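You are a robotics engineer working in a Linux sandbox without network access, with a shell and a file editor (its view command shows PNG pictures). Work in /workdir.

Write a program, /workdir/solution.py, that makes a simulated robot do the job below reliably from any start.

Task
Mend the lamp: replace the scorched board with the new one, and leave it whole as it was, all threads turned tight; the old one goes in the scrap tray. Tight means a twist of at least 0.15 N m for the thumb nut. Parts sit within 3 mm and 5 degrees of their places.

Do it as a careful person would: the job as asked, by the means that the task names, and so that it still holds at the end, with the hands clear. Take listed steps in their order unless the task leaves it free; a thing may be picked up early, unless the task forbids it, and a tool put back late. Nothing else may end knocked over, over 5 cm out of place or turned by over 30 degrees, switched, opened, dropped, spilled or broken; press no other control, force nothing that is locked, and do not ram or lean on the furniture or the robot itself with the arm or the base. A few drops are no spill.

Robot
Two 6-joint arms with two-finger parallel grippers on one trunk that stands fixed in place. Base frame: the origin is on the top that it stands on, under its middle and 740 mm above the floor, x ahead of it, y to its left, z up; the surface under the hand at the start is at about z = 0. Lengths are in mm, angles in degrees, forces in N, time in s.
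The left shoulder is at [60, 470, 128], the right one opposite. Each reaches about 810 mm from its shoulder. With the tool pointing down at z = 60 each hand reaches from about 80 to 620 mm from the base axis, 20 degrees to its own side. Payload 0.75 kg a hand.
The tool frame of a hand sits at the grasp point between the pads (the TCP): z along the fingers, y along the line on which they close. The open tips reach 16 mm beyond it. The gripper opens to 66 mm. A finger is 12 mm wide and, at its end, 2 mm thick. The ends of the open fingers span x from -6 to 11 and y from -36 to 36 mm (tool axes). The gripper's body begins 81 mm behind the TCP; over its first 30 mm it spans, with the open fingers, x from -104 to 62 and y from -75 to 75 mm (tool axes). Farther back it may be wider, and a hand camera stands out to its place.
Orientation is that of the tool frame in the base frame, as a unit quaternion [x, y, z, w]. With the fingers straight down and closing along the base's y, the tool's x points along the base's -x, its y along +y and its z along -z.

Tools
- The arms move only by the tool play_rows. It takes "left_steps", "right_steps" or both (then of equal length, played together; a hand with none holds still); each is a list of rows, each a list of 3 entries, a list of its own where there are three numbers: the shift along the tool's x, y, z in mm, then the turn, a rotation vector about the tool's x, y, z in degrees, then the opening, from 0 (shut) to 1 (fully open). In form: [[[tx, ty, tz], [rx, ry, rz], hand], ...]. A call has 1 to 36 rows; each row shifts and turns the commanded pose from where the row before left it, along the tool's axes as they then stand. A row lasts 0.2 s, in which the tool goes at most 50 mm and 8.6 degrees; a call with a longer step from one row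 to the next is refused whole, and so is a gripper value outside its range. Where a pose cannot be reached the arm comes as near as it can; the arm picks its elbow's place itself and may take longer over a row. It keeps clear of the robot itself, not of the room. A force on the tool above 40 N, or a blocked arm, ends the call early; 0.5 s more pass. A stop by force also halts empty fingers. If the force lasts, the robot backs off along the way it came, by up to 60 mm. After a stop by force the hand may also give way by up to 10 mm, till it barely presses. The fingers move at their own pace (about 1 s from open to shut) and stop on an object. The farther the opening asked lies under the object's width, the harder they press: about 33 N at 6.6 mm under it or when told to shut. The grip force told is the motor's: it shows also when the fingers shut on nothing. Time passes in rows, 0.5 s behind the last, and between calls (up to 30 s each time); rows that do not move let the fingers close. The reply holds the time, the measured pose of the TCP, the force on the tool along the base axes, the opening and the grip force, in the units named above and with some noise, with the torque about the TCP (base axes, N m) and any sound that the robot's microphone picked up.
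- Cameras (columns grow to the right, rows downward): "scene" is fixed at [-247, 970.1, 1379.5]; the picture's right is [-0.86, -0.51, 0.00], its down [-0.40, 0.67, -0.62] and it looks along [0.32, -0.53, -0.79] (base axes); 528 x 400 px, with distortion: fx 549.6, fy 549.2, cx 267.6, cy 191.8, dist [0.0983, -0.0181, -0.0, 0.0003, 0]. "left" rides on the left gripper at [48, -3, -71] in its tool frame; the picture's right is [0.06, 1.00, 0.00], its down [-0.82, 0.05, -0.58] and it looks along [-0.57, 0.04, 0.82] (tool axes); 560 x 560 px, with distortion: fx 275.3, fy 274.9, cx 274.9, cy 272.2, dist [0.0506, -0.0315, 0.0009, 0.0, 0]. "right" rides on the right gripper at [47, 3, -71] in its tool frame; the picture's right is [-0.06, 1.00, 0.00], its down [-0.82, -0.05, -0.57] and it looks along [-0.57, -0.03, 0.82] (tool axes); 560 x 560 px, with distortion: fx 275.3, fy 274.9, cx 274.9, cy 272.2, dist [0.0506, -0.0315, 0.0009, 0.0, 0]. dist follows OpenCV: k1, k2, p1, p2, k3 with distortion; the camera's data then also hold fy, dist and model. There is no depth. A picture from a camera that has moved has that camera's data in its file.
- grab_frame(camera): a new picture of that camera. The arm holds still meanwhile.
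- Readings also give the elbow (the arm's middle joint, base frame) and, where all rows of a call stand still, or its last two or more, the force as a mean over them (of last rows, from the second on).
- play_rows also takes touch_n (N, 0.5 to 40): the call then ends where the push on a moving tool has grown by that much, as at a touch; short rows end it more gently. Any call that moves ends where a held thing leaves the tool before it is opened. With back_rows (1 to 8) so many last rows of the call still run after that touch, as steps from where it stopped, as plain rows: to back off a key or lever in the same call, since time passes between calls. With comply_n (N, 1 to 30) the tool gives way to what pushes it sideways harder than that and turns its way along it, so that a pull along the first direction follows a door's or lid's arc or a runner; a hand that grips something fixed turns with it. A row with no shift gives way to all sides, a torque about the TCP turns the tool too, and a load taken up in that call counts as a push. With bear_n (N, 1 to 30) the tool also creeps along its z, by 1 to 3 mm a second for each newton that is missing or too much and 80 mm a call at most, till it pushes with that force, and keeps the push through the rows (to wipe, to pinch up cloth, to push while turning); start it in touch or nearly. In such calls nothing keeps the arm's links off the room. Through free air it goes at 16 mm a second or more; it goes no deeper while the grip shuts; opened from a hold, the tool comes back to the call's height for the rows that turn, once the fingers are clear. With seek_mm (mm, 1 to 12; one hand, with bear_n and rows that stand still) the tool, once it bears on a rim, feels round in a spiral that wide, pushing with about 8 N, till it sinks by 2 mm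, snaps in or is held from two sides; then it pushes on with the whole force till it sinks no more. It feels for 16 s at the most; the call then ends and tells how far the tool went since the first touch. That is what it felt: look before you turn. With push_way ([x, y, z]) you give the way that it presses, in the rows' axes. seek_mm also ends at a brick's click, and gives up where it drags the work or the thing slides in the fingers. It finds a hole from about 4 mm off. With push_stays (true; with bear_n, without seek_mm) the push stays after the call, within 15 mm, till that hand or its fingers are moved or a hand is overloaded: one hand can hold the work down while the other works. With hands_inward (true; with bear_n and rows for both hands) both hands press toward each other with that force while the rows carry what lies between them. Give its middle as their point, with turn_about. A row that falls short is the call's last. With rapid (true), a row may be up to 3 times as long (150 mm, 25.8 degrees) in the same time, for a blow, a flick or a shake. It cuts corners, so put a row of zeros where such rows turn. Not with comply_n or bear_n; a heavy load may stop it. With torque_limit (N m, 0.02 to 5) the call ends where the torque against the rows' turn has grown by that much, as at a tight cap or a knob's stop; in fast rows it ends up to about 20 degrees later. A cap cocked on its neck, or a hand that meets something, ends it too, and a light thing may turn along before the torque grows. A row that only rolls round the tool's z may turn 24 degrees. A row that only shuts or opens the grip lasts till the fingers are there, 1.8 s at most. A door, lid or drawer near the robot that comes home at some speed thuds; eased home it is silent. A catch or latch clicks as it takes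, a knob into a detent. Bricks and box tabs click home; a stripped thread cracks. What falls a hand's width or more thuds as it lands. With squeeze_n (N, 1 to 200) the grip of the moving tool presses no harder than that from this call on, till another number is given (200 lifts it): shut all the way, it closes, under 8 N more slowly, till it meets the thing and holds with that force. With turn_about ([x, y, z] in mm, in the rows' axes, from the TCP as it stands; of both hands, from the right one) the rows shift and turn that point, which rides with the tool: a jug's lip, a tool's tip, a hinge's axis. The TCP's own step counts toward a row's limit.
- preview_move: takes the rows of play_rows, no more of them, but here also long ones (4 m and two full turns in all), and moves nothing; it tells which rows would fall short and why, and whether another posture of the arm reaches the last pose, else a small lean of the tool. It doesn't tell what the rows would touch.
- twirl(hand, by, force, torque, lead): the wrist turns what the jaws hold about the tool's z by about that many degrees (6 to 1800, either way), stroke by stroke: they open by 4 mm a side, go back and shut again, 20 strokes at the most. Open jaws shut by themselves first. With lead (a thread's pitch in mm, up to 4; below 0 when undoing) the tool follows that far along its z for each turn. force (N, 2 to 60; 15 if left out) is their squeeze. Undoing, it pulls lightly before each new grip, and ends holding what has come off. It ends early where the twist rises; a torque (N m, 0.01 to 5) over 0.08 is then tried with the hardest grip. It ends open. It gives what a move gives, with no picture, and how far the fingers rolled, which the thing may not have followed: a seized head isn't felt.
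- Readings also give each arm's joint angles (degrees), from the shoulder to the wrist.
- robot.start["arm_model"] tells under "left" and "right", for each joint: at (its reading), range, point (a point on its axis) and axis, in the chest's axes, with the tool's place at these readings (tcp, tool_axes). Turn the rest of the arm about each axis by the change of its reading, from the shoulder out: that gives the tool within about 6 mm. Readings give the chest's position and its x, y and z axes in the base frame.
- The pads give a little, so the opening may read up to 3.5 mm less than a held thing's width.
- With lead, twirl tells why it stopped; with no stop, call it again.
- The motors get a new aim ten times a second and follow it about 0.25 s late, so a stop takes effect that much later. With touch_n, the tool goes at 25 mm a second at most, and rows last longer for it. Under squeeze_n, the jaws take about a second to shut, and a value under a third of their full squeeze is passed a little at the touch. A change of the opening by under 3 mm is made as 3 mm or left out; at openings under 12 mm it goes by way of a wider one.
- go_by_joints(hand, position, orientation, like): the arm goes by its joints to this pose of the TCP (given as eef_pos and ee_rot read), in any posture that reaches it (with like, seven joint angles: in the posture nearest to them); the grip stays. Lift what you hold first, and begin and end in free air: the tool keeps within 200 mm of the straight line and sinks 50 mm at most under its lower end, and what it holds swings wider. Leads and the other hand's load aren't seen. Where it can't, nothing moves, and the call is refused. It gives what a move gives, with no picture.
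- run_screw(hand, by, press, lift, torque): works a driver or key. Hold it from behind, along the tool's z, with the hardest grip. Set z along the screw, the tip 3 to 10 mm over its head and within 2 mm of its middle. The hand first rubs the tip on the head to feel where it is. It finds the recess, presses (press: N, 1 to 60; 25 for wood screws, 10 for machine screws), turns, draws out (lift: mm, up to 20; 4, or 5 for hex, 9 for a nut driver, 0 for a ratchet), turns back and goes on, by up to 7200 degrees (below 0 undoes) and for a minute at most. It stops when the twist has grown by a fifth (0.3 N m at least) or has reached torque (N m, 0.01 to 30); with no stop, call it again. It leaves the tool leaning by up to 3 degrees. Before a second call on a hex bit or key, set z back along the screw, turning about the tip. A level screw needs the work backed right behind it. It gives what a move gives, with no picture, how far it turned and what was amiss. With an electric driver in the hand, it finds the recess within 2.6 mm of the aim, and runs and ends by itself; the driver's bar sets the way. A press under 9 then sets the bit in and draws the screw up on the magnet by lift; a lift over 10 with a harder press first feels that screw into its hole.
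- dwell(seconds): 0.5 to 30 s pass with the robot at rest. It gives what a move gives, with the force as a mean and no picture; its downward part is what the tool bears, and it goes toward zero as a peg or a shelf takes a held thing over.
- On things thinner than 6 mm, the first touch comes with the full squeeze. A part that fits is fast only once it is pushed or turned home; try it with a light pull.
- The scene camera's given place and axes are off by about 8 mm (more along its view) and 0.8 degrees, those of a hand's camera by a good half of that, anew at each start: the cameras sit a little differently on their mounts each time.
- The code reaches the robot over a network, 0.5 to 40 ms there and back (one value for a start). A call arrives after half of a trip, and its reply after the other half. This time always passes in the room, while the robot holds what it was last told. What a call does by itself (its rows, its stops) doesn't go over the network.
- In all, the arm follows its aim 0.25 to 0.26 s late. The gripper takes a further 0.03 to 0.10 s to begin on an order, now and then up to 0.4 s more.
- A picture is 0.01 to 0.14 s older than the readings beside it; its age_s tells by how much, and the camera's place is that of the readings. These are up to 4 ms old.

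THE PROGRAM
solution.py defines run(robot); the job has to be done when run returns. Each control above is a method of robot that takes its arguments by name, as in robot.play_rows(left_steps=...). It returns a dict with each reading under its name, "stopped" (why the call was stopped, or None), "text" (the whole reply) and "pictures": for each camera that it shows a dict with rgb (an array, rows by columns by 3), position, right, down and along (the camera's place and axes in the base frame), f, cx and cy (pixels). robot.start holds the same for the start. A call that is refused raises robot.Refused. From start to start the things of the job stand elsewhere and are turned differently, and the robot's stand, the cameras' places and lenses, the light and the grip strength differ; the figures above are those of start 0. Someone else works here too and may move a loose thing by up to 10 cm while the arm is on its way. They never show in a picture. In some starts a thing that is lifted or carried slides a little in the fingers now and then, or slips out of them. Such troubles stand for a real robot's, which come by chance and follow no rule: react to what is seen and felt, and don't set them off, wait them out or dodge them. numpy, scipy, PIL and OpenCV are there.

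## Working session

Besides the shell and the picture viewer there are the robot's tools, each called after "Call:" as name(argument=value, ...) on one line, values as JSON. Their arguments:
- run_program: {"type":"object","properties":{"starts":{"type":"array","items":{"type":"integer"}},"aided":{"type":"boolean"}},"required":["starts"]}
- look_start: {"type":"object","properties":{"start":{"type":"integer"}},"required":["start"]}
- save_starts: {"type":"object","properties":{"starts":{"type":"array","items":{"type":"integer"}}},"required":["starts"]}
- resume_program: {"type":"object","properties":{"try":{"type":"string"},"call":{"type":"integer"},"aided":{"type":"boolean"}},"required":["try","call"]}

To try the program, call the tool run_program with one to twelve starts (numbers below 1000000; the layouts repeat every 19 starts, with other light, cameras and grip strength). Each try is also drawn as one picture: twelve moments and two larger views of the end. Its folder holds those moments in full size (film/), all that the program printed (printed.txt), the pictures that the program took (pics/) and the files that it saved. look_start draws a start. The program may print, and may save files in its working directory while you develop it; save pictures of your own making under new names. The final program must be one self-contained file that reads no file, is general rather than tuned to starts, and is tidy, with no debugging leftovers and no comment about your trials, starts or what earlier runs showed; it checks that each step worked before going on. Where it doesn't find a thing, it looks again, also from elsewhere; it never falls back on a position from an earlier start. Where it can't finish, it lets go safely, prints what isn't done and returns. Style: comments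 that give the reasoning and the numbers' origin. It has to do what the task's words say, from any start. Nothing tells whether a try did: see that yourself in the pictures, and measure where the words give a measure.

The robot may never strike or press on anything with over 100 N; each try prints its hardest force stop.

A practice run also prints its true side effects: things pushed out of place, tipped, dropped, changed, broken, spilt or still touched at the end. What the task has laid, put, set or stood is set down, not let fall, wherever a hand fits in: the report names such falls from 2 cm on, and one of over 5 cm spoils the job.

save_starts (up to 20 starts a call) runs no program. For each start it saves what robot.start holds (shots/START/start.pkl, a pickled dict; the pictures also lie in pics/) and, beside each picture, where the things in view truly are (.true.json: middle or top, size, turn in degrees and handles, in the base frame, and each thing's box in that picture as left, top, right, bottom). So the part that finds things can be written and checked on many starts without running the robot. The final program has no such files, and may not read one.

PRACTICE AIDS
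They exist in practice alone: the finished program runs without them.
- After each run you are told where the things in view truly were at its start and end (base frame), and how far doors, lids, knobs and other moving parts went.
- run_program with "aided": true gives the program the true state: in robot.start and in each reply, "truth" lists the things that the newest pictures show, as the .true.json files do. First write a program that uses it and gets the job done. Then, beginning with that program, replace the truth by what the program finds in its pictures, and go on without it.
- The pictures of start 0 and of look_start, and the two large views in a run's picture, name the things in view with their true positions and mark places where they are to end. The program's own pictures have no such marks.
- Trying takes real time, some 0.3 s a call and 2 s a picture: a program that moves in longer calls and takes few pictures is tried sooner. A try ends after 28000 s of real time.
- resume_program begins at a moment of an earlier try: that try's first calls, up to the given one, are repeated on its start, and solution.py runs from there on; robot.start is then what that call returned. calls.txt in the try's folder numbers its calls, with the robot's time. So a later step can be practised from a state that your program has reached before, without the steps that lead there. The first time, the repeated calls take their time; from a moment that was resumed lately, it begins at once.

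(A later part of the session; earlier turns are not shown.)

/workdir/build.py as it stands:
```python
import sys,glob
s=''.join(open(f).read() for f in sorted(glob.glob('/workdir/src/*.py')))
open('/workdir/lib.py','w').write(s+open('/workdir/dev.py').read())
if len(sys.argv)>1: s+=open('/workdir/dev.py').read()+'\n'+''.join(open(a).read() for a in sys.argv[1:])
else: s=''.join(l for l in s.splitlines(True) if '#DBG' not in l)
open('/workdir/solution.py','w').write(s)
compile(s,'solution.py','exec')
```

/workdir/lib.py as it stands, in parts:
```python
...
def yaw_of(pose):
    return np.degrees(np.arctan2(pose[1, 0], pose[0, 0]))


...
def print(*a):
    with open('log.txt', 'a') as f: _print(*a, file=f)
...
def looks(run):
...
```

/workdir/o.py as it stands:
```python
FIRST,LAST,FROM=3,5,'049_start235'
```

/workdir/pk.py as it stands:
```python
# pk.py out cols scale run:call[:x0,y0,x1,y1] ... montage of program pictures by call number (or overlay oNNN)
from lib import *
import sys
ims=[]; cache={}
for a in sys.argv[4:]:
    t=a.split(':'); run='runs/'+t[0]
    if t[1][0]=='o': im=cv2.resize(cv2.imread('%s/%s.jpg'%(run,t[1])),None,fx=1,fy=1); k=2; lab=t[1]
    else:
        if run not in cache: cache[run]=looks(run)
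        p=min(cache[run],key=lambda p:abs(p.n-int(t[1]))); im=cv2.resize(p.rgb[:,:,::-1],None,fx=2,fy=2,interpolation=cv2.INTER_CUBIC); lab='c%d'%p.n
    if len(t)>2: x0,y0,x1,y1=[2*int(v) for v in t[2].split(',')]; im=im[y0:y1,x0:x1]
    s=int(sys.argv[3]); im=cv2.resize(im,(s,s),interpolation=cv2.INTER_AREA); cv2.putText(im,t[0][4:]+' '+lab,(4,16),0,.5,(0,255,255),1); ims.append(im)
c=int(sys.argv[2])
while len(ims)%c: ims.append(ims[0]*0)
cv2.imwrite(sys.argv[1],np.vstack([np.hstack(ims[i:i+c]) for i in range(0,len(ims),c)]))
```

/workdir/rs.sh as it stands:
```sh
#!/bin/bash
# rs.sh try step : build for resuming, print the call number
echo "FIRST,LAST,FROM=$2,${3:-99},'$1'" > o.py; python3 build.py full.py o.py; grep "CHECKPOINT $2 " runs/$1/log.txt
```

Call:
resume_program(try="049_start235", call=245, aided=true)

```text
start 235: the program ran to its end; ended at 441 s after 51 calls; force stops 0; side effects: none; picture: runs/050_start235/film.png
truly, at the start (base frame, mm): lamp case middle [430.0, -37.0, 33.0], turned -125.0 degrees; new board middle [252.0, 128.0, 6.0], turned 103.0 degrees; lamp reflector middle [430.0, -37.0, 41.0], turned -125.0 degrees; lamp lens middle [430.0, -37.0, 57.0], turned -125.0 degrees; thumb nut middle [489.0, 48.0, 63.0], turned -125.0 degrees; thumb nut middle [371.0, -121.0, 63.0], turned -125.0 degrees; scrap tray top [407.0, -322.0, 4.0], turned -58.0 degrees; scrap tray middle [407.0, -322.0, 14.0], turned -58.0 degrees; leaflet middle [670.0, -21.0, 133.0], turned -94.0 degrees
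truly, at the end (base frame, mm): lamp case middle [338.0, 48.0, 33.0], turned -142.0 degrees; new board middle [252.0, 128.0, 6.0], turned 103.0 degrees; lamp reflector middle [392.0, 307.0, 9.0], turned 8.0 degrees; lamp lens middle [481.0, 465.0, 8.0], turned 38.0 degrees; scorched board middle [338.0, 47.0, 38.0], turned -142.0 degrees; scrap tray top [407.0, -322.0, 4.0], turned -58.0 degrees; scrap tray middle [407.0, -322.0, 14.0], turned -58.0 degrees; leaflet middle [670.0, -21.0, 133.0], turned -94.0 degrees
```

```bash
cd /workdir; cat runs/050_start235/log.txt | cut -c1-200; ./rs.sh 049_start226 10
```

```text
STEP 3 take off the lens call 245 t 0
CHECKPOINT 3 call 245 t 0
    fit 1 c250 lens 0.99 195 [ 0.13 -2.21  0.11 -0.    0.13  0.3 ] 0.03s
    fit 2 c252 lens 0.96 177 [ 0.28  0.09 -0.17  0.01  0.25  0.  ] 0.02s
lift lens [ 0.11 -0.41 12.78 -0.05 -0.07  0.07] [1.2, -0.6, -6.8]
    fit 3 c255 lens  0.98 169 [-0.15  0.02  0.6   0.15  0.51  0.  ] 0.03s
depth 18.581549570282036 0.9802758601068349
    fit 4 c257 lens 0.98 168 [-0.11  0.09  0.47  0.06  0.49  0.06] 0.02s
    fit 5 c261 lens 0.98 169 [ 0.03  0.03  0.06  0.34 -0.05 -0.02] 0.03s
    fit 6 c263 lens 0.98 169 [-0.02  0.01  0.04  0.14 -0.   -0.  ] 0.02s
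lower lens 6 [6.02 5.69] [ 1.    0.8   0.14 -0.1  -0.21  0.02]
    fit 7 c265 lens 0.98 169 [ 0.01  0.01  0.    0.04 -0.01  0.  ] 0.03s
lower lens -1.5 [0.58 0.27] [ 1.01  0.79 -0.42 -0.1  -0.2  -0.01]
    fit 8 c268 lens 0.99 190 [-1.33 -0.06  0.57 -0.01  0.04 -0.05] 0.03s
STEP 4 take off the reflector call 268 t 404
CHECKPOINT 4 call 268 t 404.3
    fit 9 c274 reflector 0.92 157 [-0.35 -2.33  0.28  0.01  0.05  0.33] 0.01s
    fit 10 c276 reflector 0.92 138 [ 0.4   0.04 -0.48  0.03  0.07 -0.08] 0.01s
lift reflector [-0.17  0.73 10.18 -0.03 -0.03  0.03] [2.4, -3.4, -5.4]
    fit 11 c284 reflector 0.97 135 [0.17 0.07 0.22 0.12 0.24 0.05] 0.01s
    fit 12 c289 reflector 0.93 130 [-0.13  0.    0.03  0.04 -0.01 -0.  ] 0.01s
    fit 13 c291 reflector 0.97 140 [-0.08 -0.01  0.06  0.02  0.01 -0.  ] 0.01s
lower reflector 6 [7.09 6.73] [ 0.41 -0.51 -0.91 -0.06 -0.12  0.19]
    fit 14 c293 reflector 0.97 141 [-0.01  0.01  0.01 -0.   -0.14  0.01] 0.01s
lower reflector -1.5 [-0.05  0.64] [-0.68 -0.01 -0.29  0.06  0.23  0.22]
    fit 15 c296 reflector 0.97 159 [ 0.49 -0.47  0.62  0.   -0.06 -0.17] 0.01s
The lamp is mended.
END call 296 t 441.5
CHECKPOINT 10 call 548 t 742.3
```

```bash
cd /workdir; python3 build.py full.py
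```

```text
(no output)
```

Call:
run_program(starts=[238,239,240,241,242,243,244,245,246,247,248,249])

```text
start 238: the program ran to its end; ended at 861 s after 632 calls; force stops 0; side effects: none; picture: runs/051_start238/film.png
truly, at the start (base frame, mm): lamp case middle [242.0, 99.0, 33.0], turned -107.0 degrees; new board middle [403.0, 206.0, 6.0], turned -120.0 degrees; lamp reflector middle [242.0, 99.0, 41.0], turned -107.0 degrees; lamp lens middle [242.0, 99.0, 57.0], turned -107.0 degrees; thumb nut middle [272.0, 198.0, 63.0], turned -107.0 degrees; thumb nut middle [212.0, 1.0, 63.0], turned -107.0 degrees; scrap tray top [243.0, -225.0, 4.0], turned -124.0 degrees; scrap tray middle [243.0, -225.0, 14.0], turned -124.0 degrees; leaflet middle [608.0, 11.0, 133.0], turned -101.0 degrees
truly, at the end (base frame, mm): lamp case middle [234.0, 103.0, 33.0], turned -108.0 degrees; lamp reflector middle [235.0, 103.0, 41.0], turned -108.0 degrees; lamp lens middle [235.0, 103.0, 57.0], turned -109.0 degrees; thumb nut middle [267.0, 201.0, 63.0], turned 108.0 degrees; thumb nut middle [202.0, 6.0, 63.0], turned 131.0 degrees; scorched board middle [243.0, -225.0, 10.0], turned -124.0 degrees; scrap tray top [243.0, -225.0, 4.0], turned -124.0 degrees; scrap tray middle [243.0, -225.0, 14.0], turned -124.0 degrees

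start 239: the program ran to its end; ended at 853 s after 634 calls; force stops 0; side effects: none; picture: runs/051_start239/film.png
truly, at the start (base frame, mm): lamp case middle [263.0, 96.0, 33.0], turned -77.0 degrees; new board middle [302.0, 404.0, 6.0], turned 119.0 degrees; lamp reflector middle [263.0, 96.0, 41.0], turned -77.0 degrees; lamp lens middle [263.0, 96.0, 57.0], turned -77.0 degrees; thumb nut middle [240.0, 197.0, 63.0], turned -77.0 degrees; thumb nut middle [285.0, -4.0, 63.0], turned -77.0 degrees; scrap tray top [257.0, -199.0, 4.0], turned -116.0 degrees; scrap tray middle [257.0, -199.0, 14.0], turned -116.0 degrees; leaflet middle [634.0, 209.0, 133.0], turned -101.0 degrees
truly, at the end (base frame, mm): lamp case middle [255.0, 98.0, 33.0], turned -80.0 degrees; lamp reflector middle [255.0, 97.0, 41.0], turned -80.0 degrees; lamp lens middle [255.0, 98.0, 57.0], turned -81.0 degrees; thumb nut middle [237.0, 199.0, 63.0], turned 135.0 degrees; thumb nut middle [273.0, -4.0, 63.0], turned 148.0 degrees; scorched board middle [258.0, -199.0, 10.0], turned -116.0 degrees; scrap tray top [257.0, -199.0, 4.0], turned -116.0 degrees; scrap tray middle [257.0, -199.0, 14.0], turned -116.0 degrees

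start 240: the program ran to its end; ended at 826 s after 609 calls; force stops 0; side effects: none; picture: runs/051_start240/film.png
truly, at the start (base frame, mm): lamp case middle [339.0, 129.0, 33.0], turned -112.0 degrees; new board middle [223.0, 398.0, 6.0], turned 123.0 degrees; lamp reflector middle [339.0, 129.0, 41.0], turned -112.0 degrees; lamp lens middle [339.0, 129.0, 57.0], turned -112.0 degrees; thumb nut middle [378.0, 224.0, 63.0], turned -112.0 degrees; thumb nut middle [300.0, 33.0, 63.0], turned -112.0 degrees; scrap tray top [245.0, -191.0, 4.0], turned -82.0 degrees; scrap tray middle [245.0, -191.0, 14.0], turned -82.0 degrees; leaflet middle [571.0, 111.0, 133.0], turned -84.0 degrees
truly, at the end (base frame, mm): lamp case middle [332.0, 133.0, 33.0], turned -113.0 degrees; lamp reflector middle [332.0, 132.0, 41.0], turned -113.0 degrees; lamp lens middle [332.0, 132.0, 57.0], turned -114.0 degrees; thumb nut middle [372.0, 227.0, 63.0], turned 123.0 degrees; thumb nut middle [291.0, 38.0, 63.0], turned 119.0 degrees; scorched board middle [241.0, -192.0, 10.0], turned -82.0 degrees; scrap tray top [241.0, -191.0, 4.0], turned -82.0 degrees; scrap tray middle [241.0, -191.0, 14.0], turned -82.0 degrees

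start 241: the program ran to its end; ended at 956 s after 710 calls; force stops 0; side effects: none; picture: runs/051_start241/film.png
truly, at the start (base frame, mm): lamp case middle [311.0, 41.0, 33.0], turned -68.0 degrees; new board middle [298.0, 317.0, 6.0], turned -124.0 degrees; lamp reflector middle [311.0, 41.0, 41.0], turned -68.0 degrees; lamp lens middle [311.0, 41.0, 57.0], turned -68.0 degrees; thumb nut middle [272.0, 137.0, 63.0], turned -68.0 degrees; thumb nut middle [349.0, -54.0, 63.0], turned -68.0 degrees; scrap tray top [235.0, -251.0, 4.0], turned -128.0 degrees; scrap tray middle [235.0, -251.0, 14.0], turned -128.0 degrees; leaflet middle [620.0, -18.0, 133.0], turned -73.0 degrees
truly, at the end (base frame, mm): lamp case middle [310.0, 42.0, 33.0], turned -69.0 degrees; lamp reflector middle [310.0, 42.0, 41.0], turned -69.0 degrees; lamp lens middle [310.0, 42.0, 57.0], turned -69.0 degrees; thumb nut middle [273.0, 138.0, 63.0], turned 148.0 degrees; thumb nut middle [347.0, -54.0, 63.0], turned 127.0 degrees; scorched board middle [232.0, -247.0, 10.0], turned -128.0 degrees; scrap tray top [232.0, -248.0, 4.0], turned -128.0 degrees; scrap tray middle [232.0, -248.0, 14.0], turned -128.0 degrees

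start 242: the program ran to its end; ended at 872 s after 653 calls; force stops 0; side effects: none; picture: runs/051_start242/film.png
truly, at the start (base frame, mm): lamp case middle [188.0, 87.0, 33.0], turned -93.0 degrees; new board middle [302.0, 322.0, 6.0], turned 145.0 degrees; lamp reflector middle [188.0, 87.0, 41.0], turned -93.0 degrees; lamp lens middle [188.0, 87.0, 57.0], turned -93.0 degrees; thumb nut middle [193.0, 189.0, 63.0], turned -93.0 degrees; thumb nut middle [183.0, -16.0, 63.0], turned -93.0 degrees; scrap tray top [211.0, -201.0, 4.0], turned -70.0 degrees; leaflet middle [504.0, 151.0, 133.0], turned -90.0 degrees; scrap tray middle [211.0, -201.0, 14.0], turned -70.0 degrees
truly, at the end (base frame, mm): lamp case middle [182.0, 89.0, 33.0], turned -94.0 degrees; lamp reflector middle [183.0, 88.0, 41.0], turned -94.0 degrees; lamp lens middle [183.0, 88.0, 57.0], turned -94.0 degrees; thumb nut middle [189.0, 192.0, 63.0], turned 155.0 degrees; thumb nut middle [174.0, -14.0, 63.0], turned 133.0 degrees; scorched board middle [206.0, -203.0, 10.0], turned -70.0 degrees; scrap tray top [206.0, -203.0, 4.0], turned -70.0 degrees; scrap tray middle [206.0, -203.0, 14.0], turned -70.0 degrees; leaflet middle [504.0, 151.0, 133.0], turned -90.0 degrees

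start 243: the program ran to its end; ended at 950 s after 709 calls; force stops 0; side effects: none; picture: runs/051_start243/film.png
truly, at the start (base frame, mm): lamp case middle [310.0, 136.0, 33.0], turned -119.0 degrees; new board middle [294.0, 376.0, 6.0], turned 120.0 degrees; lamp reflector middle [310.0, 136.0, 41.0], turned -119.0 degrees; lamp lens middle [310.0, 136.0, 57.0], turned -119.0 degrees; thumb nut middle [359.0, 226.0, 63.0], turned -119.0 degrees; thumb nut middle [260.0, 45.0, 63.0], turned -119.0 degrees; scrap tray top [250.0, -208.0, 4.0], turned -110.0 degrees; scrap tray middle [250.0, -208.0, 14.0], turned -110.0 degrees; leaflet middle [583.0, 94.0, 133.0], turned -77.0 degrees
truly, at the end (base frame, mm): lamp case middle [309.0, 136.0, 33.0], turned -119.0 degrees; lamp reflector middle [310.0, 136.0, 41.0], turned -119.0 degrees; lamp lens middle [310.0, 136.0, 58.0], turned -119.0 degrees; thumb nut middle [322.0, 434.0, 10.0], turned -141.0 degrees; thumb nut middle [335.0, 458.0, 8.0], turned -166.0 degrees; scorched board middle [251.0, -209.0, 10.0], turned -110.0 degrees; scrap tray top [250.0, -208.0, 4.0], turned -110.0 degrees; scrap tray middle [250.0, -208.0, 14.0], turned -110.0 degrees

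start 244: the program ran to its end; ended at 892 s after 679 calls; force stops 0; side effects: none; picture: runs/051_start244/film.png
truly, at the start (base frame, mm): lamp case middle [245.0, 94.0, 33.0], turned -86.0 degrees; new board middle [273.0, 347.0, 6.0], turned 63.0 degrees; lamp reflector middle [245.0, 94.0, 41.0], turned -86.0 degrees; lamp lens middle [245.0, 94.0, 57.0], turned -86.0 degrees; thumb nut middle [238.0, 197.0, 63.0], turned -86.0 degrees; thumb nut middle [252.0, -9.0, 63.0], turned -86.0 degrees; scrap tray top [252.0, -185.0, 4.0], turned -27.0 degrees; scrap tray middle [252.0, -185.0, 14.0], turned -27.0 degrees; leaflet middle [599.0, 27.0, 133.0], turned -95.0 degrees
truly, at the end (base frame, mm): lamp case middle [240.0, 96.0, 33.0], turned -88.0 degrees; lamp reflector middle [239.0, 96.0, 41.0], turned -88.0 degrees; lamp lens middle [239.0, 96.0, 57.0], turned -88.0 degrees; thumb nut middle [236.0, 199.0, 63.0], turned -178.0 degrees; thumb nut middle [244.0, -7.0, 63.0], turned 146.0 degrees; scorched board middle [255.0, -178.0, 10.0], turned 152.0 degrees; scrap tray top [255.0, -179.0, 4.0], turned -28.0 degrees; scrap tray middle [255.0, -179.0, 14.0], turned -28.0 degrees

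start 245: the program ran to its end; ended at 937 s after 711 calls; force stops 0; side effects: none; picture: runs/051_start245/film.png
truly, at the start (base frame, mm): lamp case middle [301.0, 63.0, 33.0], turned -84.0 degrees; new board middle [215.0, 341.0, 6.0], turned 103.0 degrees; lamp reflector middle [301.0, 63.0, 41.0], turned -84.0 degrees; lamp lens middle [301.0, 63.0, 57.0], turned -84.0 degrees; thumb nut middle [290.0, 166.0, 63.0], turned -84.0 degrees; thumb nut middle [311.0, -39.0, 63.0], turned -84.0 degrees; scrap tray top [282.0, -221.0, 4.0], turned -111.0 degrees; scrap tray middle [282.0, -221.0, 14.0], turned -111.0 degrees; leaflet middle [551.0, 177.0, 133.0], turned -88.0 degrees
truly, at the end (base frame, mm): lamp case middle [301.0, 63.0, 33.0], turned -84.0 degrees; lamp reflector middle [301.0, 63.0, 41.0], turned -84.0 degrees; lamp lens middle [301.0, 63.0, 57.0], turned -84.0 degrees; thumb nut middle [290.0, 165.0, 63.0], turned 145.0 degrees; thumb nut middle [311.0, -40.0, 63.0], turned 166.0 degrees; scorched board middle [282.0, -220.0, 10.0], turned -112.0 degrees; scrap tray top [282.0, -221.0, 4.0], turned -111.0 degrees; scrap tray middle [282.0, -221.0, 14.0], turned -111.0 degrees; leaflet middle [551.0, 177.0, 133.0], turned -88.0 degrees

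start 246: the program ran to its end; ended at 862 s after 628 calls; force stops 0; side effects: none; picture: runs/051_start246/film.png
truly, at the start (base frame, mm): lamp case middle [276.0, 182.0, 33.0], turned -93.0 degrees; new board middle [400.0, 254.0, 6.0], turned -71.0 degrees; lamp reflector middle [276.0, 182.0, 41.0], turned -93.0 degrees; lamp lens middle [276.0, 182.0, 57.0], turned -93.0 degrees; thumb nut middle [281.0, 285.0, 63.0], turned -93.0 degrees; thumb nut middle [272.0, 79.0, 63.0], turned -93.0 degrees; scrap tray top [288.0, -112.0, 4.0], turned -108.0 degrees; scrap tray middle [288.0, -112.0, 14.0], turned -108.0 degrees
truly, at the end (base frame, mm): lamp case middle [269.0, 184.0, 33.0], turned -95.0 degrees; lamp reflector middle [268.0, 183.0, 41.0], turned -95.0 degrees; lamp lens middle [269.0, 184.0, 57.0], turned -95.0 degrees; thumb nut middle [277.0, 287.0, 63.0], turned 139.0 degrees; thumb nut middle [260.0, 81.0, 63.0], turned 119.0 degrees; scorched board middle [288.0, -111.0, 10.0], turned -108.0 degrees; scrap tray top [288.0, -112.0, 4.0], turned -108.0 degrees; scrap tray middle [288.0, -112.0, 14.0], turned -108.0 degrees

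start 247: the program ran to its end; ended at 849 s after 626 calls; force stops 0; side effects: none; picture: runs/051_start247/film.png
truly, at the start (base frame, mm): lamp case middle [359.0, 108.0, 33.0], turned -120.0 degrees; new board middle [205.0, 326.0, 6.0], turned 113.0 degrees; lamp reflector middle [359.0, 108.0, 41.0], turned -120.0 degrees; lamp lens middle [359.0, 108.0, 57.0], turned -120.0 degrees; thumb nut middle [411.0, 197.0, 63.0], turned -120.0 degrees; thumb nut middle [306.0, 19.0, 63.0], turned -120.0 degrees; scrap tray top [315.0, -210.0, 4.0], turned -109.0 degrees; scrap tray middle [315.0, -210.0, 14.0], turned -109.0 degrees; leaflet middle [613.0, 164.0, 133.0], turned -91.0 degrees
truly, at the end (base frame, mm): lamp case middle [354.0, 112.0, 33.0], turned -120.0 degrees; lamp reflector middle [355.0, 112.0, 41.0], turned -119.0 degrees; lamp lens middle [355.0, 112.0, 57.0], turned -120.0 degrees; thumb nut middle [405.0, 201.0, 63.0], turned 127.0 degrees; thumb nut middle [303.0, 22.0, 63.0], turned 73.0 degrees; scorched board middle [312.0, -208.0, 10.0], turned -109.0 degrees; scrap tray top [312.0, -209.0, 4.0], turned -109.0 degrees; scrap tray middle [312.0, -209.0, 14.0], turned -109.0 degrees

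start 248: the program ran to its end; ended at 901 s after 676 calls; force stops 0; side effects: none; picture: runs/051_start248/film.png
truly, at the start (base frame, mm): lamp case middle [364.0, 79.0, 33.0], turned -80.0 degrees; new board middle [89.0, 235.0, 6.0], turned 179.0 degrees; lamp reflector middle [364.0, 79.0, 41.0], turned -80.0 degrees; lamp lens middle [364.0, 79.0, 57.0], turned -80.0 degrees; thumb nut middle [346.0, 181.0, 63.0], turned -80.0 degrees; thumb nut middle [381.0, -22.0, 63.0], turned -80.0 degrees; scrap tray top [335.0, -208.0, 4.0], turned -144.0 degrees; scrap tray middle [335.0, -208.0, 14.0], turned -144.0 degrees; leaflet middle [576.0, -14.0, 133.0], turned -89.0 degrees
truly, at the end (base frame, mm): lamp case middle [362.0, 77.0, 33.0], turned -80.0 degrees; lamp reflector middle [362.0, 78.0, 41.0], turned -80.0 degrees; lamp lens middle [361.0, 78.0, 57.0], turned -80.0 degrees; thumb nut middle [345.0, 179.0, 63.0], turned 177.0 degrees; thumb nut middle [379.0, -24.0, 63.0], turned 166.0 degrees; scorched board middle [332.0, -206.0, 10.0], turned -144.0 degrees; scrap tray top [333.0, -205.0, 4.0], turned -144.0 degrees; scrap tray middle [333.0, -205.0, 14.0], turned -144.0 degrees

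start 249: the program ran to its end; ended at 946 s after 704 calls; force stops 0; side effects: none; picture: runs/051_start249/film.png
truly, at the start (base frame, mm): lamp case middle [428.0, 71.0, 33.0], turned -92.0 degrees; new board middle [265.0, 222.0, 6.0], turned -128.0 degrees; lamp reflector middle [428.0, 71.0, 41.0], turned -92.0 degrees; lamp lens middle [428.0, 71.0, 57.0], turned -92.0 degrees; thumb nut middle [432.0, 174.0, 63.0], turned -92.0 degrees; thumb nut middle [424.0, -32.0, 63.0], turned -92.0 degrees; scrap tray top [213.0, -181.0, 4.0], turned 77.0 degrees; scrap tray middle [213.0, -181.0, 14.0], turned 77.0 degrees; leaflet middle [651.0, -200.0, 133.0], turned -88.0 degrees
truly, at the end (base frame, mm): lamp case middle [435.0, 78.0, 33.0], turned -91.0 degrees; lamp reflector middle [436.0, 77.0, 41.0], turned -91.0 degrees; lamp lens middle [435.0, 78.0, 57.0], turned -91.0 degrees; thumb nut middle [436.0, 181.0, 63.0], turned 159.0 degrees; thumb nut middle [433.0, -25.0, 63.0], turned 144.0 degrees; scorched board middle [213.0, -179.0, 10.0], turned -104.0 degrees; scrap tray top [212.0, -181.0, 4.0], turned 77.0 degrees; scrap tray middle [212.0, -181.0, 14.0], turned 77.0 degrees
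```

```bash
cd /workdir; for r in runs/051_*; do echo == $r $(grep -h depth $r/log.txt | cut -c1-11); grep -hE "Could not|Not done|twists|drawn|Traceback|fallen" $r/log.txt | cut -c1-150; done; awk '/STEP 9/{f=1} f' runs/051_start243/log.txt | cut -c1-150 | head -70
```

```text
== runs/051_start238 depth 19.57
twists [0.35] 19.3
twists [0.19, 0.25, 0.23] 19.1
== runs/051_start239 depth 19.36
twists [0.33] 19.1
twists [0.36] 19.4
== runs/051_start240 depth 18.67
twists [0.39] 19.2
twists [0.26] 19.3
== runs/051_start241 depth 18.96
twists [0.35] 19.5
twists [0.17, 0.22, 0.22, 0.29] 19.2
== runs/051_start242 depth 19.20
twists [0.18, 0.33] 19.2
twists [0.21, 0.19, 0.27] 19.1
== runs/051_start243 depth 19.55
Could not turn the first nut tight: the first nut does not sit in its place.
Could not turn the first nut tight: the first nut is not to be seen.
Could not turn the first nut tight: the first nut is not to be seen.
Could not turn the first nut tight: the first nut is not to be seen.
Could not turn the first nut tight: the first nut is not to be seen.
Could not turn the first nut tight: the first nut is not to be seen.
Could not turn the first nut tight: the first nut is not to be seen.
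Could not turn the first nut tight: the first nut is not to be seen.
Not done: turn the first nut tight; turn the second nut tight; slide the lamp back to its place; look the lamp over.
== runs/051_start244 depth 18.64
Could not fit the new board: the new board does not go on.
Could not turn the first nut tight: the first nut does not go on.
twists [0.0, 0.03, 0.26] 19.1
twists [0.24, 0.24, 0.25] 19.1
== runs/051_start245 depth 19.05
twists [0.18, 0.24, 0.25] 19.0
twists [0.03, 0.03, 0.06, 0.06, 0.09, 0.09, 0.1, 0.06, 0.03, 0.07, 0.02, 0.04] 19.0
twists [0.16, 0.25, 0.32] 19.0
== runs/051_start246 depth 19.39
twists [0.31] 19.2
twists [0.41] 19.6
== runs/051_start247 depth 19.11
twists [0.26] 19.5
twists [0.22, 0.29] 19.2
== runs/051_start248 depth 18.68
twists [0.29] 19.4
twists [0.31] 19.2
== runs/051_start249 depth 18.12
Could not put back the lens: the lens does not go on.
twists [-0.04, 0.02, 0.23, 0.31] 19.2
twists [0.17, 0.25, 0.29] 19.2
STEP 9 turn the first nut tight call 410 t 559
CHECKPOINT 9 call 410 t 559.3
    fit 380 c415 first nut 0.9 42 [-0.02  0.03 -0.27 -0.    0.    0.  ] 0.01s
    fit 387 c417 first nut 0.5 26 [ 0.28 -0.14  0.65  0.   -0.   -0.  ] 0.07s
    fit 395 c420 first nut 0.64 20 [-0.23  0.04  0.27 -0.03  0.37 -0.  ] 0.05s
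    fit 402 c425 lamp case 0.71 140 [-0.2   1.09 -0.09  0.    0.05 -0.05] 0.27s
    fit 403 c425 lamp case alone 0.26 14 [ 0.04 -0.08 -0.    0.    0.   -0.02] 0.01s
    fit 411 c426 first nut 0.78 25 [-0.22 -0.02  0.33 -0.   -0.14 -0.  ] 0.05s
    fit 419 c430 first nut 0.81 26 [-0.07 -0.02  0.06 -0.01  0.16 -0.  ] 0.05s
    fit 434 c444 first nut 0.45 12 [-3.18  0.17 -1.32  0.   -1.42 -0.  ] 0.09s
lower first nut -1.5 [-2.26 -1.71] [ 1.72 -1.61  1.99  1.22  1.3  -0.06]
    fit 441 c447 lamp case 0.78 123 [-0.1   0.4   0.14  0.    0.02 -0.21] 0.29s
    fit 442 c447 lamp case alone 0.67 15 [ 0.03 -0.08 -0.    0.    0.    0.02] 0.01s
    fit 449 c447 first nut 0.18 7 [-0.56  0.36 -0.31 -0.    0.    0.  ] 0.05s
Could not turn the first nut tight: the first nut does not sit in its place.
STEP 9 turn the first nut tight call 451 t 605
    fit 456 c455 first nut 0.21 6 [-0.04  0.55 -0.03 -0.    0.    0.  ] 0.05s
    spot 465 c457 first nut 0.35 15 [476.84 274.39   0.08] 10.0 0.0 0.13s
    spot 482 c475 first nut 0.5 20 [325.48 428.1    0.26] 5.0 0.0 0.28s
    spot 499 c475 first nut 0.35 16 [326.39 429.19   0.1 ] 5.0 0.0 0.29s
    spot 516 c475 first nut 0.48 23 [329.1  429.76   0.12] 5.0 0.0 0.28s
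    spot 525 c475 first nut 0.51 24 [328.29 429.6   -0.05] 5.0 0.0 0.17s
Could not turn the first nut tight: the first nut is not to be seen.
STEP 9 turn the first nut tight call 479 t 640
    fit 532 c483 first nut 0.2 6 [-0.06  0.53 -0.03 -0.    0.    0.  ] 0.06s
    spot 541 c485 first nut 0.36 15 [477.13 274.74  -0.06] -0.0 0.0 0.15s
    spot 550 c503 first nut 0.42 14 [326.55 427.54   0.16] 5.0 0.0 0.17s
    spot 559 c503 first nut 0.33 16 [327.23 428.64   0.05] 5.0 0.0 0.17s
    spot 576 c503 first nut 0.48 23 [328.92 429.35   0.13] 5.0 0.0 0.27s
    spot 585 c503 first nut 0.28 15 [329.01 425.45   0.08] 5.0 0.0 0.17s
Could not turn the first nut tight: the first nut is not to be seen.
STEP 9 turn the first nut tight call 507 t 677
    fit 592 c511 first nut 0.21 7 [ 0.26  0.61 -0.03 -0.    0.    0.  ] 0.05s
    spot 601 c513 first nut 0.36 15 [477.29 274.42  -0.05] -0.0 0.0 0.13s
    spot 618 c531 first nut 0.64 18 [325.4  427.74   0.07] 5.0 0.0 0.25s
    spot 627 c531 first nut 0.32 16 [326.75 428.73   0.12] 5.0 0.0 0.16s
    spot 636 c531 first nut 0.47 22 [329.21 430.03   0.12] 5.0 0.0 0.15s
    spot 653 c531 first nut 0.56 27 [327.9  429.93  -0.02] 5.0 0.0 0.24s
    fit 660 c536 first nut 0.35 13 [-0.62  0.34 -0.2  -0.    0.    0.  ] 0.07s
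    spot 669 c539 first nut 0.48 22 [329.11 429.96   0.08] 5.0 0.0 0.11s
    spot 678 c541 first nut 0.39 18 [328.56 430.14   0.11] 5.0 0.0 0.11s
    spot 687 c543 first nut 0.52 24 [327.62 429.92  -0.16] 5.0 0.0 0.12s
    spot 696 c557 first nut 0.43 13 [325.09 427.65   0.19] 5.0 0.0 0.16s
    spot 705 c557 first nut 0.29 14 [326.78 428.58   0.04] 5.0 0.0 0.16s
    spot 722 c557 first nut 0.44 20 [328.7  429.74   0.12] 5.0 0.0 0.25s
    spot 731 c557 first nut 0.5 26 [328.28 430.11  -0.03] 5.0 0.0 0.16s
Could not turn the first nut tight: the first nut is not to be seen.
STEP 9 turn the first nut tight call 561 t 750
    fit 744 c566 first nut 0.33 16 [ 1.39 -4.27 -0.19  0.    0.    0.  ] 0.12s
    spot 753 c569 first nut 0.41 19 [328.31 430.03   0.12] 5.0 0.0 0.11s
    spot 762 c571 first nut 0.35 16 [328.86 430.01   0.12] 5.0 0.0 0.11s
    spot 771 c573 first nut 0.42 22 [328.13 429.87  -0.16] 5.0 0.0 0.11s
    spot 788 c587 first nut 0.53 13 [325.6  428.45   0.27] 5.0 0.0 0.24s
    spot 797 c587 first nut 0.29 14 [326.56 429.06   0.11] 5.0 0.0 0.16s
    spot 814 c587 first nut 0.48 22 [328.8  430.05   0.12] 5.0 0.0 0.25s
    spot 823 c587 first nut 0.49 25 [327.97 430.11  -0.04] 5.0 0.0 0.16s
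Could not turn the first nut tight: the first nut is not to be seen.
STEP 9 turn the first nut tight call 591 t 790
    fit 830 c596 first nut 0.31 13 [-1.33  0.07  0.01 -0.   -0.   -0.  ] 0.08s
    spot 839 c599 first nut 0.35 18 [329.04 429.57   0.08] 5.0 0.0 0.13s
    spot 856 c601 first nut 0.43 21 [328.51 430.22   0.13] 5.0 0.0 0.23s
    spot 865 c603 first nut 0.43 22 [327.72 429.93  -0.13] 5.0 0.0 0.11s
    spot 874 c617 first nut 0.39 12 [325.53 427.76   0.19] 5.0 0.0 0.16s
    spot 883 c617 first nut 0.22 13 [326.95 428.74   0.08] 5.0 0.0 0.16s
    spot 892 c617 first nut 0.27 15 [329.2  426.64   0.07] 5.0 0.0 0.17s
    spot 909 c617 first nut 0.46 26 [321.77 424.86  -0.11] 5.0 0.0 0.25s
Could not turn the first nut tight: the first nut is not to be seen.
STEP 9 turn the first nut tight call 621 t 830
    fit 922 c626 first nut 0.39 13 [-1.82 -3.45 -0.35  0.    0.    0.  ] 0.13s
    spot 931 c629 first nut 0.39 20 [324.14 427.53  -0.07] 5.0 0.0 0.13s
```

```bash
cd /workdir; python3 pk.py v/a.png 4 400 051_start243:415 051_start243:417 051_start243:420 051_start243:425 051_start243:430 051_start243:444 051_start243:447 051_start243:455 051_start243:457 051_start243:536 051_start243:539 051_start243:566; sed -n 425,448p runs/051_start243/calls.txt | tr '\n' ';';  python3 -c "
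from lib import *
for p in looks('runs/051_start243'):
    if 410<p.n<460: print(p.n, p.hand[:3,3].round(1), round(yaw_of(p.hand)), p.width)
"; grep "\[call" runs/051_start243/log.txt | cut -c1-200 | tail -5
```

```text
425 580.4 s grab_frame;426 580.7 s grab_frame;427 581.9 s play_rows;428 582.7 s go_by_joints;429 584.2 s play_rows;430 584.3 s grab_frame;431 585.3 s play_rows;432 586.2 s play_rows;433 587.2 s play_rows;434 588.1 s play_rows;435 589.1 s play_rows;436 590.0 s play_rows;437 591.0 s play_rows;438 591.9 s play_rows;439 593.1 s play_rows;440 594.0 s play_rows;441 595.0 s play_rows;442 596.0 s play_rows;443 597.6 s play_rows;444 597.6 s grab_frame;445 598.6 s play_rows;446 600.8 s play_rows;447 600.8 s grab_frame;448 602.0 s go_by_joints;415 [331.  520.6  67.4] -172 36.0
417 [331.4 520.   18.2] -172 36.0
420 [331.3 520.4  57.8] -172 20.1
425 [370.8 207.1 110.6] 135 20.1
426 [370.8 207.1 110.6] 135 20.1
430 [362.4 215.   87.8] 135 20.1
444 [362.  215.8  77.9] 135 19.1
447 [359.8 218.2 119.2] 135 37.0
455 [361.7 217.2 130.3] 135 36.0
457 [324.8 248.6 269.4] 140 36.0
459 [319.7 199.9 269.5] -150 36.0
```

View /workdir/v/a.png

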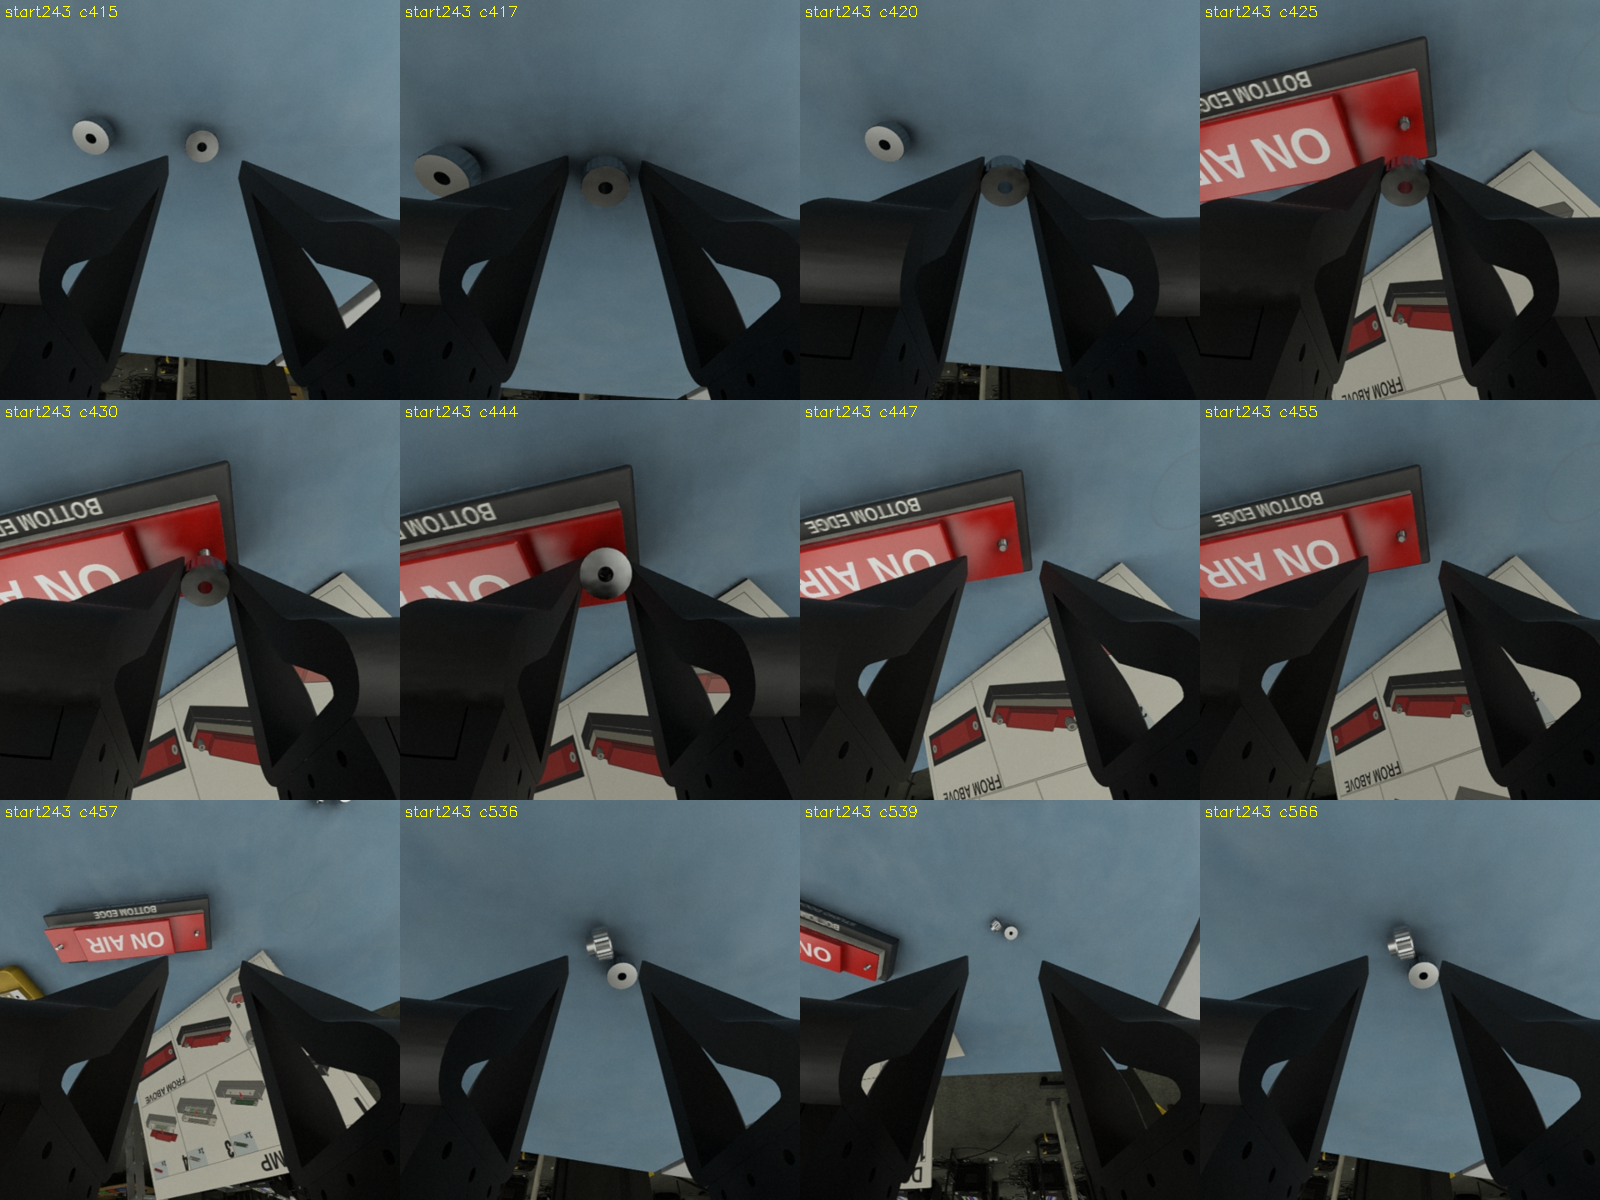

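```bash
cd /workdir; python3 pk.py v/a.png 4 400 051_start243:425:240,130,340,300 051_start243:430:240,180,340,310 051_start243:444:240,180,340,310 051_start243:447:230,150,330,260; grep -h "lower.*nut -1.5" runs/04[79]_*/log.txt runs/051_*/log.txt | awk '{print}' | sed 's/lower//' | awk '{print $0}' | wc -l; for r in runs/04[79]_* runs/051_*; do awk '/STEP 9/{f=1} f' $r/log.txt | grep -B9 -E "nut does not (go on|sit)" | sed "s/^/${r:9} /" | cut -c1-130; done
```

```text
146
start212     fit 351 c534 second nut 0.96 44 [-0.36 -0.02  0.17 -0.   -0.   -0.  ] 0.01s
start212     fit 358 c536 second nut 0.84 39 [ 0.31  0.12  0.81 -0.   -0.   -0.  ] 0.08s
start212     fit 366 c540 second nut 0.82 25 [-0.08  0.45  0.14 -0.11  0.24 -0.  ] 0.05s
start212     fit 379 c545 lamp case 0.83 145 [ 0.53 -3.2  -1.06 -0.01  0.    1.39] 0.52s
start212     fit 380 c545 lamp case alone 0.93 42 [-0.01 -0.59  0.    0.01 -0.   -0.16] 0.01s
start212     fit 381 c546 second nut 0.91 29 [ 0.03  0.    0.12 -0.05 -0.39 -0.  ] 0.01s
start212     fit 382 c550 second nut 0.91 29 [ 0.17 -0.03 -0.16 -0.07 -0.26  0.  ] 0.01s
start212     fit 383 c564 second nut 0.9 28 [ 1.44 -0.01  0.08 -0.05  0.94  0.  ] 0.01s
start212 lower second nut -1.5 [3.39 3.16] [-0.73  2.07 -3.27 -0.73 -0.16 -0.18]
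start212 Could not turn the second nut tight: the second nut does not go on.
start221     fit 358 c519 second nut 0.96 44 [-0.27  0.06 -0.18 -0.   -0.    0.  ] 0.01s
start221     fit 359 c521 second nut 0.96 44 [ 0.03  0.08  0.92  0.   -0.01 -0.  ] 0.01s
start221     fit 360 c526 second nut 0.9 25 [-0.53 -0.17 -0.71  0.1   0.92  0.  ] 0.01s
start221     fit 361 c531 lamp case 0.98 110 [-0.12 -3.88 -1.27 -0.01  0.05  0.79] 0.04s
start221     fit 362 c531 lamp case alone 0.92 29 [-0.05 -0.42 -0.01  0.01  0.01 -0.11] 0.01s
start221     fit 363 c532 second nut 0.9 28 [ 0.19 -0.   -0.18 -0.01 -0.18  0.  ] 0.01s
start221     fit 364 c536 second nut 0.9 28 [ 0.13  0.03 -0.1   0.04 -0.26 -0.  ] 0.01s
start221     fit 365 c552 second nut 0.9 28 [ 0.08  0.02 -0.08  0.04 -0.14 -0.  ] 0.01s
start221 lower second nut -1.5 [3.02 3.24] [-0.19  1.15 -3.13  0.59  0.41  0.18]
start221 Could not turn the second nut tight: the second nut does not go on.
start224     fit 301 c437 first nut 0.96 44 [-0.01  0.13 -0.32  0.    0.    0.  ] 0.01s
start224     fit 308 c439 first nut 0.82 39 [-0.   -0.16  0.64  0.   -0.   -0.  ] 0.07s
start224     fit 309 c445 first nut 0.9 28 [-0.25  0.03  0.78  0.02  0.45 -0.  ] 0.01s
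start224     fit 310 c450 lamp case 0.98 116 [-0.26  0.61  0.18 -0.01  0.03  0.  ] 0.04s
start224     fit 311 c450 lamp case alone 0.93 41 [-0.08 -0.46  0.    0.01  0.    0.04] 0.01s
start224     fit 312 c451 first nut 0.9 28 [ 0.45 -0.02  0.26  0.03 -0.01 -0.  ] 0.01s
start224     fit 313 c455 first nut 0.9 28 [-0.02  0.01 -0.    0.02  0.05  0.  ] 0.01s
start224     fit 314 c460 first nut 0.9 28 [ 0.08  0.1  -0.45 -0.05  2.3   0.  ] 0.01s
start224 lower first nut -1.5 [2.86 2.21] [-0.42  0.47 -2.54 -1.52 -1.45 -0.11]
start224 Could not turn the first nut tight: the first nut does not go on.
start226     fit 464 c553 second nut 0.96 44 [-0.14 -0.05 -0.01  0.   -0.   -0.  ] 0.01s
start226     fit 465 c555 second nut 0.86 41 [ 0.01  0.12  1.05 -0.   -0.01 -0.  ] 0.01s
start226     fit 480 c558 second nut 0.77 25 [-0.29  0.08  0.37 -0.03  0.21 -0.  ] 0.08s
start226     fit 481 c563 lamp case 0.94 82 [-0.28 -0.57  0.33 -0.05  0.   -0.07] 0.04s
start226     fit 482 c563 lamp case alone 0.5 29 [ 0.   -0.03  0.    0.   -0.    0.  ] 0.01s
start226     fit 483 c564 second nut 0.89 28 [ 0.85 -0.06 -1.83 -0.05  3.39  0.  ] 0.01s
start226     fit 484 c568 second nut 0.91 29 [ 0.18  0.   -0.17 -0.02 -0.2   0.  ] 0.01s
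start226     fit 485 c575 second nut 0.87 28 [ 0.48  0.   -0.15  0.07 -0.04  0.  ] 0.01s
start226 lower second nut -1.5 [4.32 4.4 ] [-0.95 -0.13 -4.36  0.17  0.34 -0.34]
start226 Could not turn the second nut tight: the second nut does not go on.
start228     fit 1375 c682 second nut 0.96 44 [ 0.33 -0.2  -0.58  0.    0.    0.  ] 0.01s
start228     fit 1382 c684 second nut 0.77 39 [ 0.01 -0.23  0.78  0.   -0.01 -0.  ] 0.06s
start228     fit 1383 c687 second nut 0.86 26 [ 0.26  0.08  0.12  0.03 -0.07 -0.  ] 0.01s
start228     fit 1384 c692 lamp case 0.92 104 [-0.95 -2.78  0.94 -0.01 -0.05  1.62] 0.04s
start228     fit 1385 c692 lamp case alone 0.0 11 [ 0.51  0.    0.01 -0.   -0.    0.01] 0.01s
start228     fit 1386 c693 second nut 0.9 28 [-0.1  -0.01  0.1  -0.07  0.03 -0.  ] 0.01s
start228     fit 1387 c698 second nut 0.9 28 [ 0.05 -0.04 -0.05 -0.08 -0.08  0.  ] 0.01s
start228     fit 1388 c705 second nut 0.88 27 [ 0.09 -0.02 -0.08 -0.09 -0.1   0.  ] 0.01s
start228 lower second nut -1.5 [3.37 3.4 ] [-0.8  -0.37 -3.39  0.08  0.07  0.05]
start228 Could not turn the second nut tight: the second nut does not go on.
start243     fit 402 c425 lamp case 0.71 140 [-0.2   1.09 -0.09  0.    0.05 -0.05] 0.27s
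start243     fit 403 c425 lamp case alone 0.26 14 [ 0.04 -0.08 -0.    0.    0.   -0.02] 0.01s
start243     fit 411 c426 first nut 0.78 25 [-0.22 -0.02  0.33 -0.   -0.14 -0.  ] 0.05s
start243     fit 419 c430 first nut 0.81 26 [-0.07 -0.02  0.06 -0.01  0.16 -0.  ] 0.05s
start243     fit 434 c444 first nut 0.45 12 [-3.18  0.17 -1.32  0.   -1.42 -0.  ] 0.09s
start243 lower first nut -1.5 [-2.26 -1.71] [ 1.72 -1.61  1.99  1.22  1.3  -0.06]
start243     fit 441 c447 lamp case 0.78 123 [-0.1   0.4   0.14  0.    0.02 -0.21] 0.29s
start243     fit 442 c447 lamp case alone 0.67 15 [ 0.03 -0.08 -0.    0.    0.    0.02] 0.01s
start243     fit 449 c447 first nut 0.18 7 [-0.56  0.36 -0.31 -0.    0.    0.  ] 0.05s
start243 Could not turn the first nut tight: the first nut does not sit in its place.
start244     fit 233 c449 first nut 0.96 44 [ 0.22 -0.08 -0.26  0.    0.    0.  ] 0.01s
start244     fit 234 c451 first nut 0.9 41 [ 0.01  0.01  0.53  0.   -0.   -0.  ] 0.01s
start244     fit 235 c455 first nut 0.88 27 [ 0.21  0.08  0.67  0.05  0.36 -0.  ] 0.01s
start244     fit 236 c460 lamp case 0.97 86 [ 0.38 -0.04 -0.09  0.02 -0.02 -0.02] 0.04s
start244     fit 237 c460 lamp case alone 0.89 37 [0.35 0.04 0.   0.   0.01 0.01] 0.01s
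start244     fit 238 c461 first nut 0.9 28 [-0.04  0.    0.1   0.02 -0.02  0.  ] 0.01s
start244     fit 239 c466 first nut 0.9 28 [ 0.11 -0.02 -0.05 -0.03 -0.24  0.  ] 0.01s
start244     fit 240 c478 first nut 0.91 29 [ 0.12  0.   -0.14 -0.04  0.74  0.  ] 0.01s
start244 lower first nut -1.5 [3.78 3.75] [-0.6   1.8  -3.76  0.02 -0.16 -0.26]
start244 Could not turn the first nut tight: the first nut does not go on.
```

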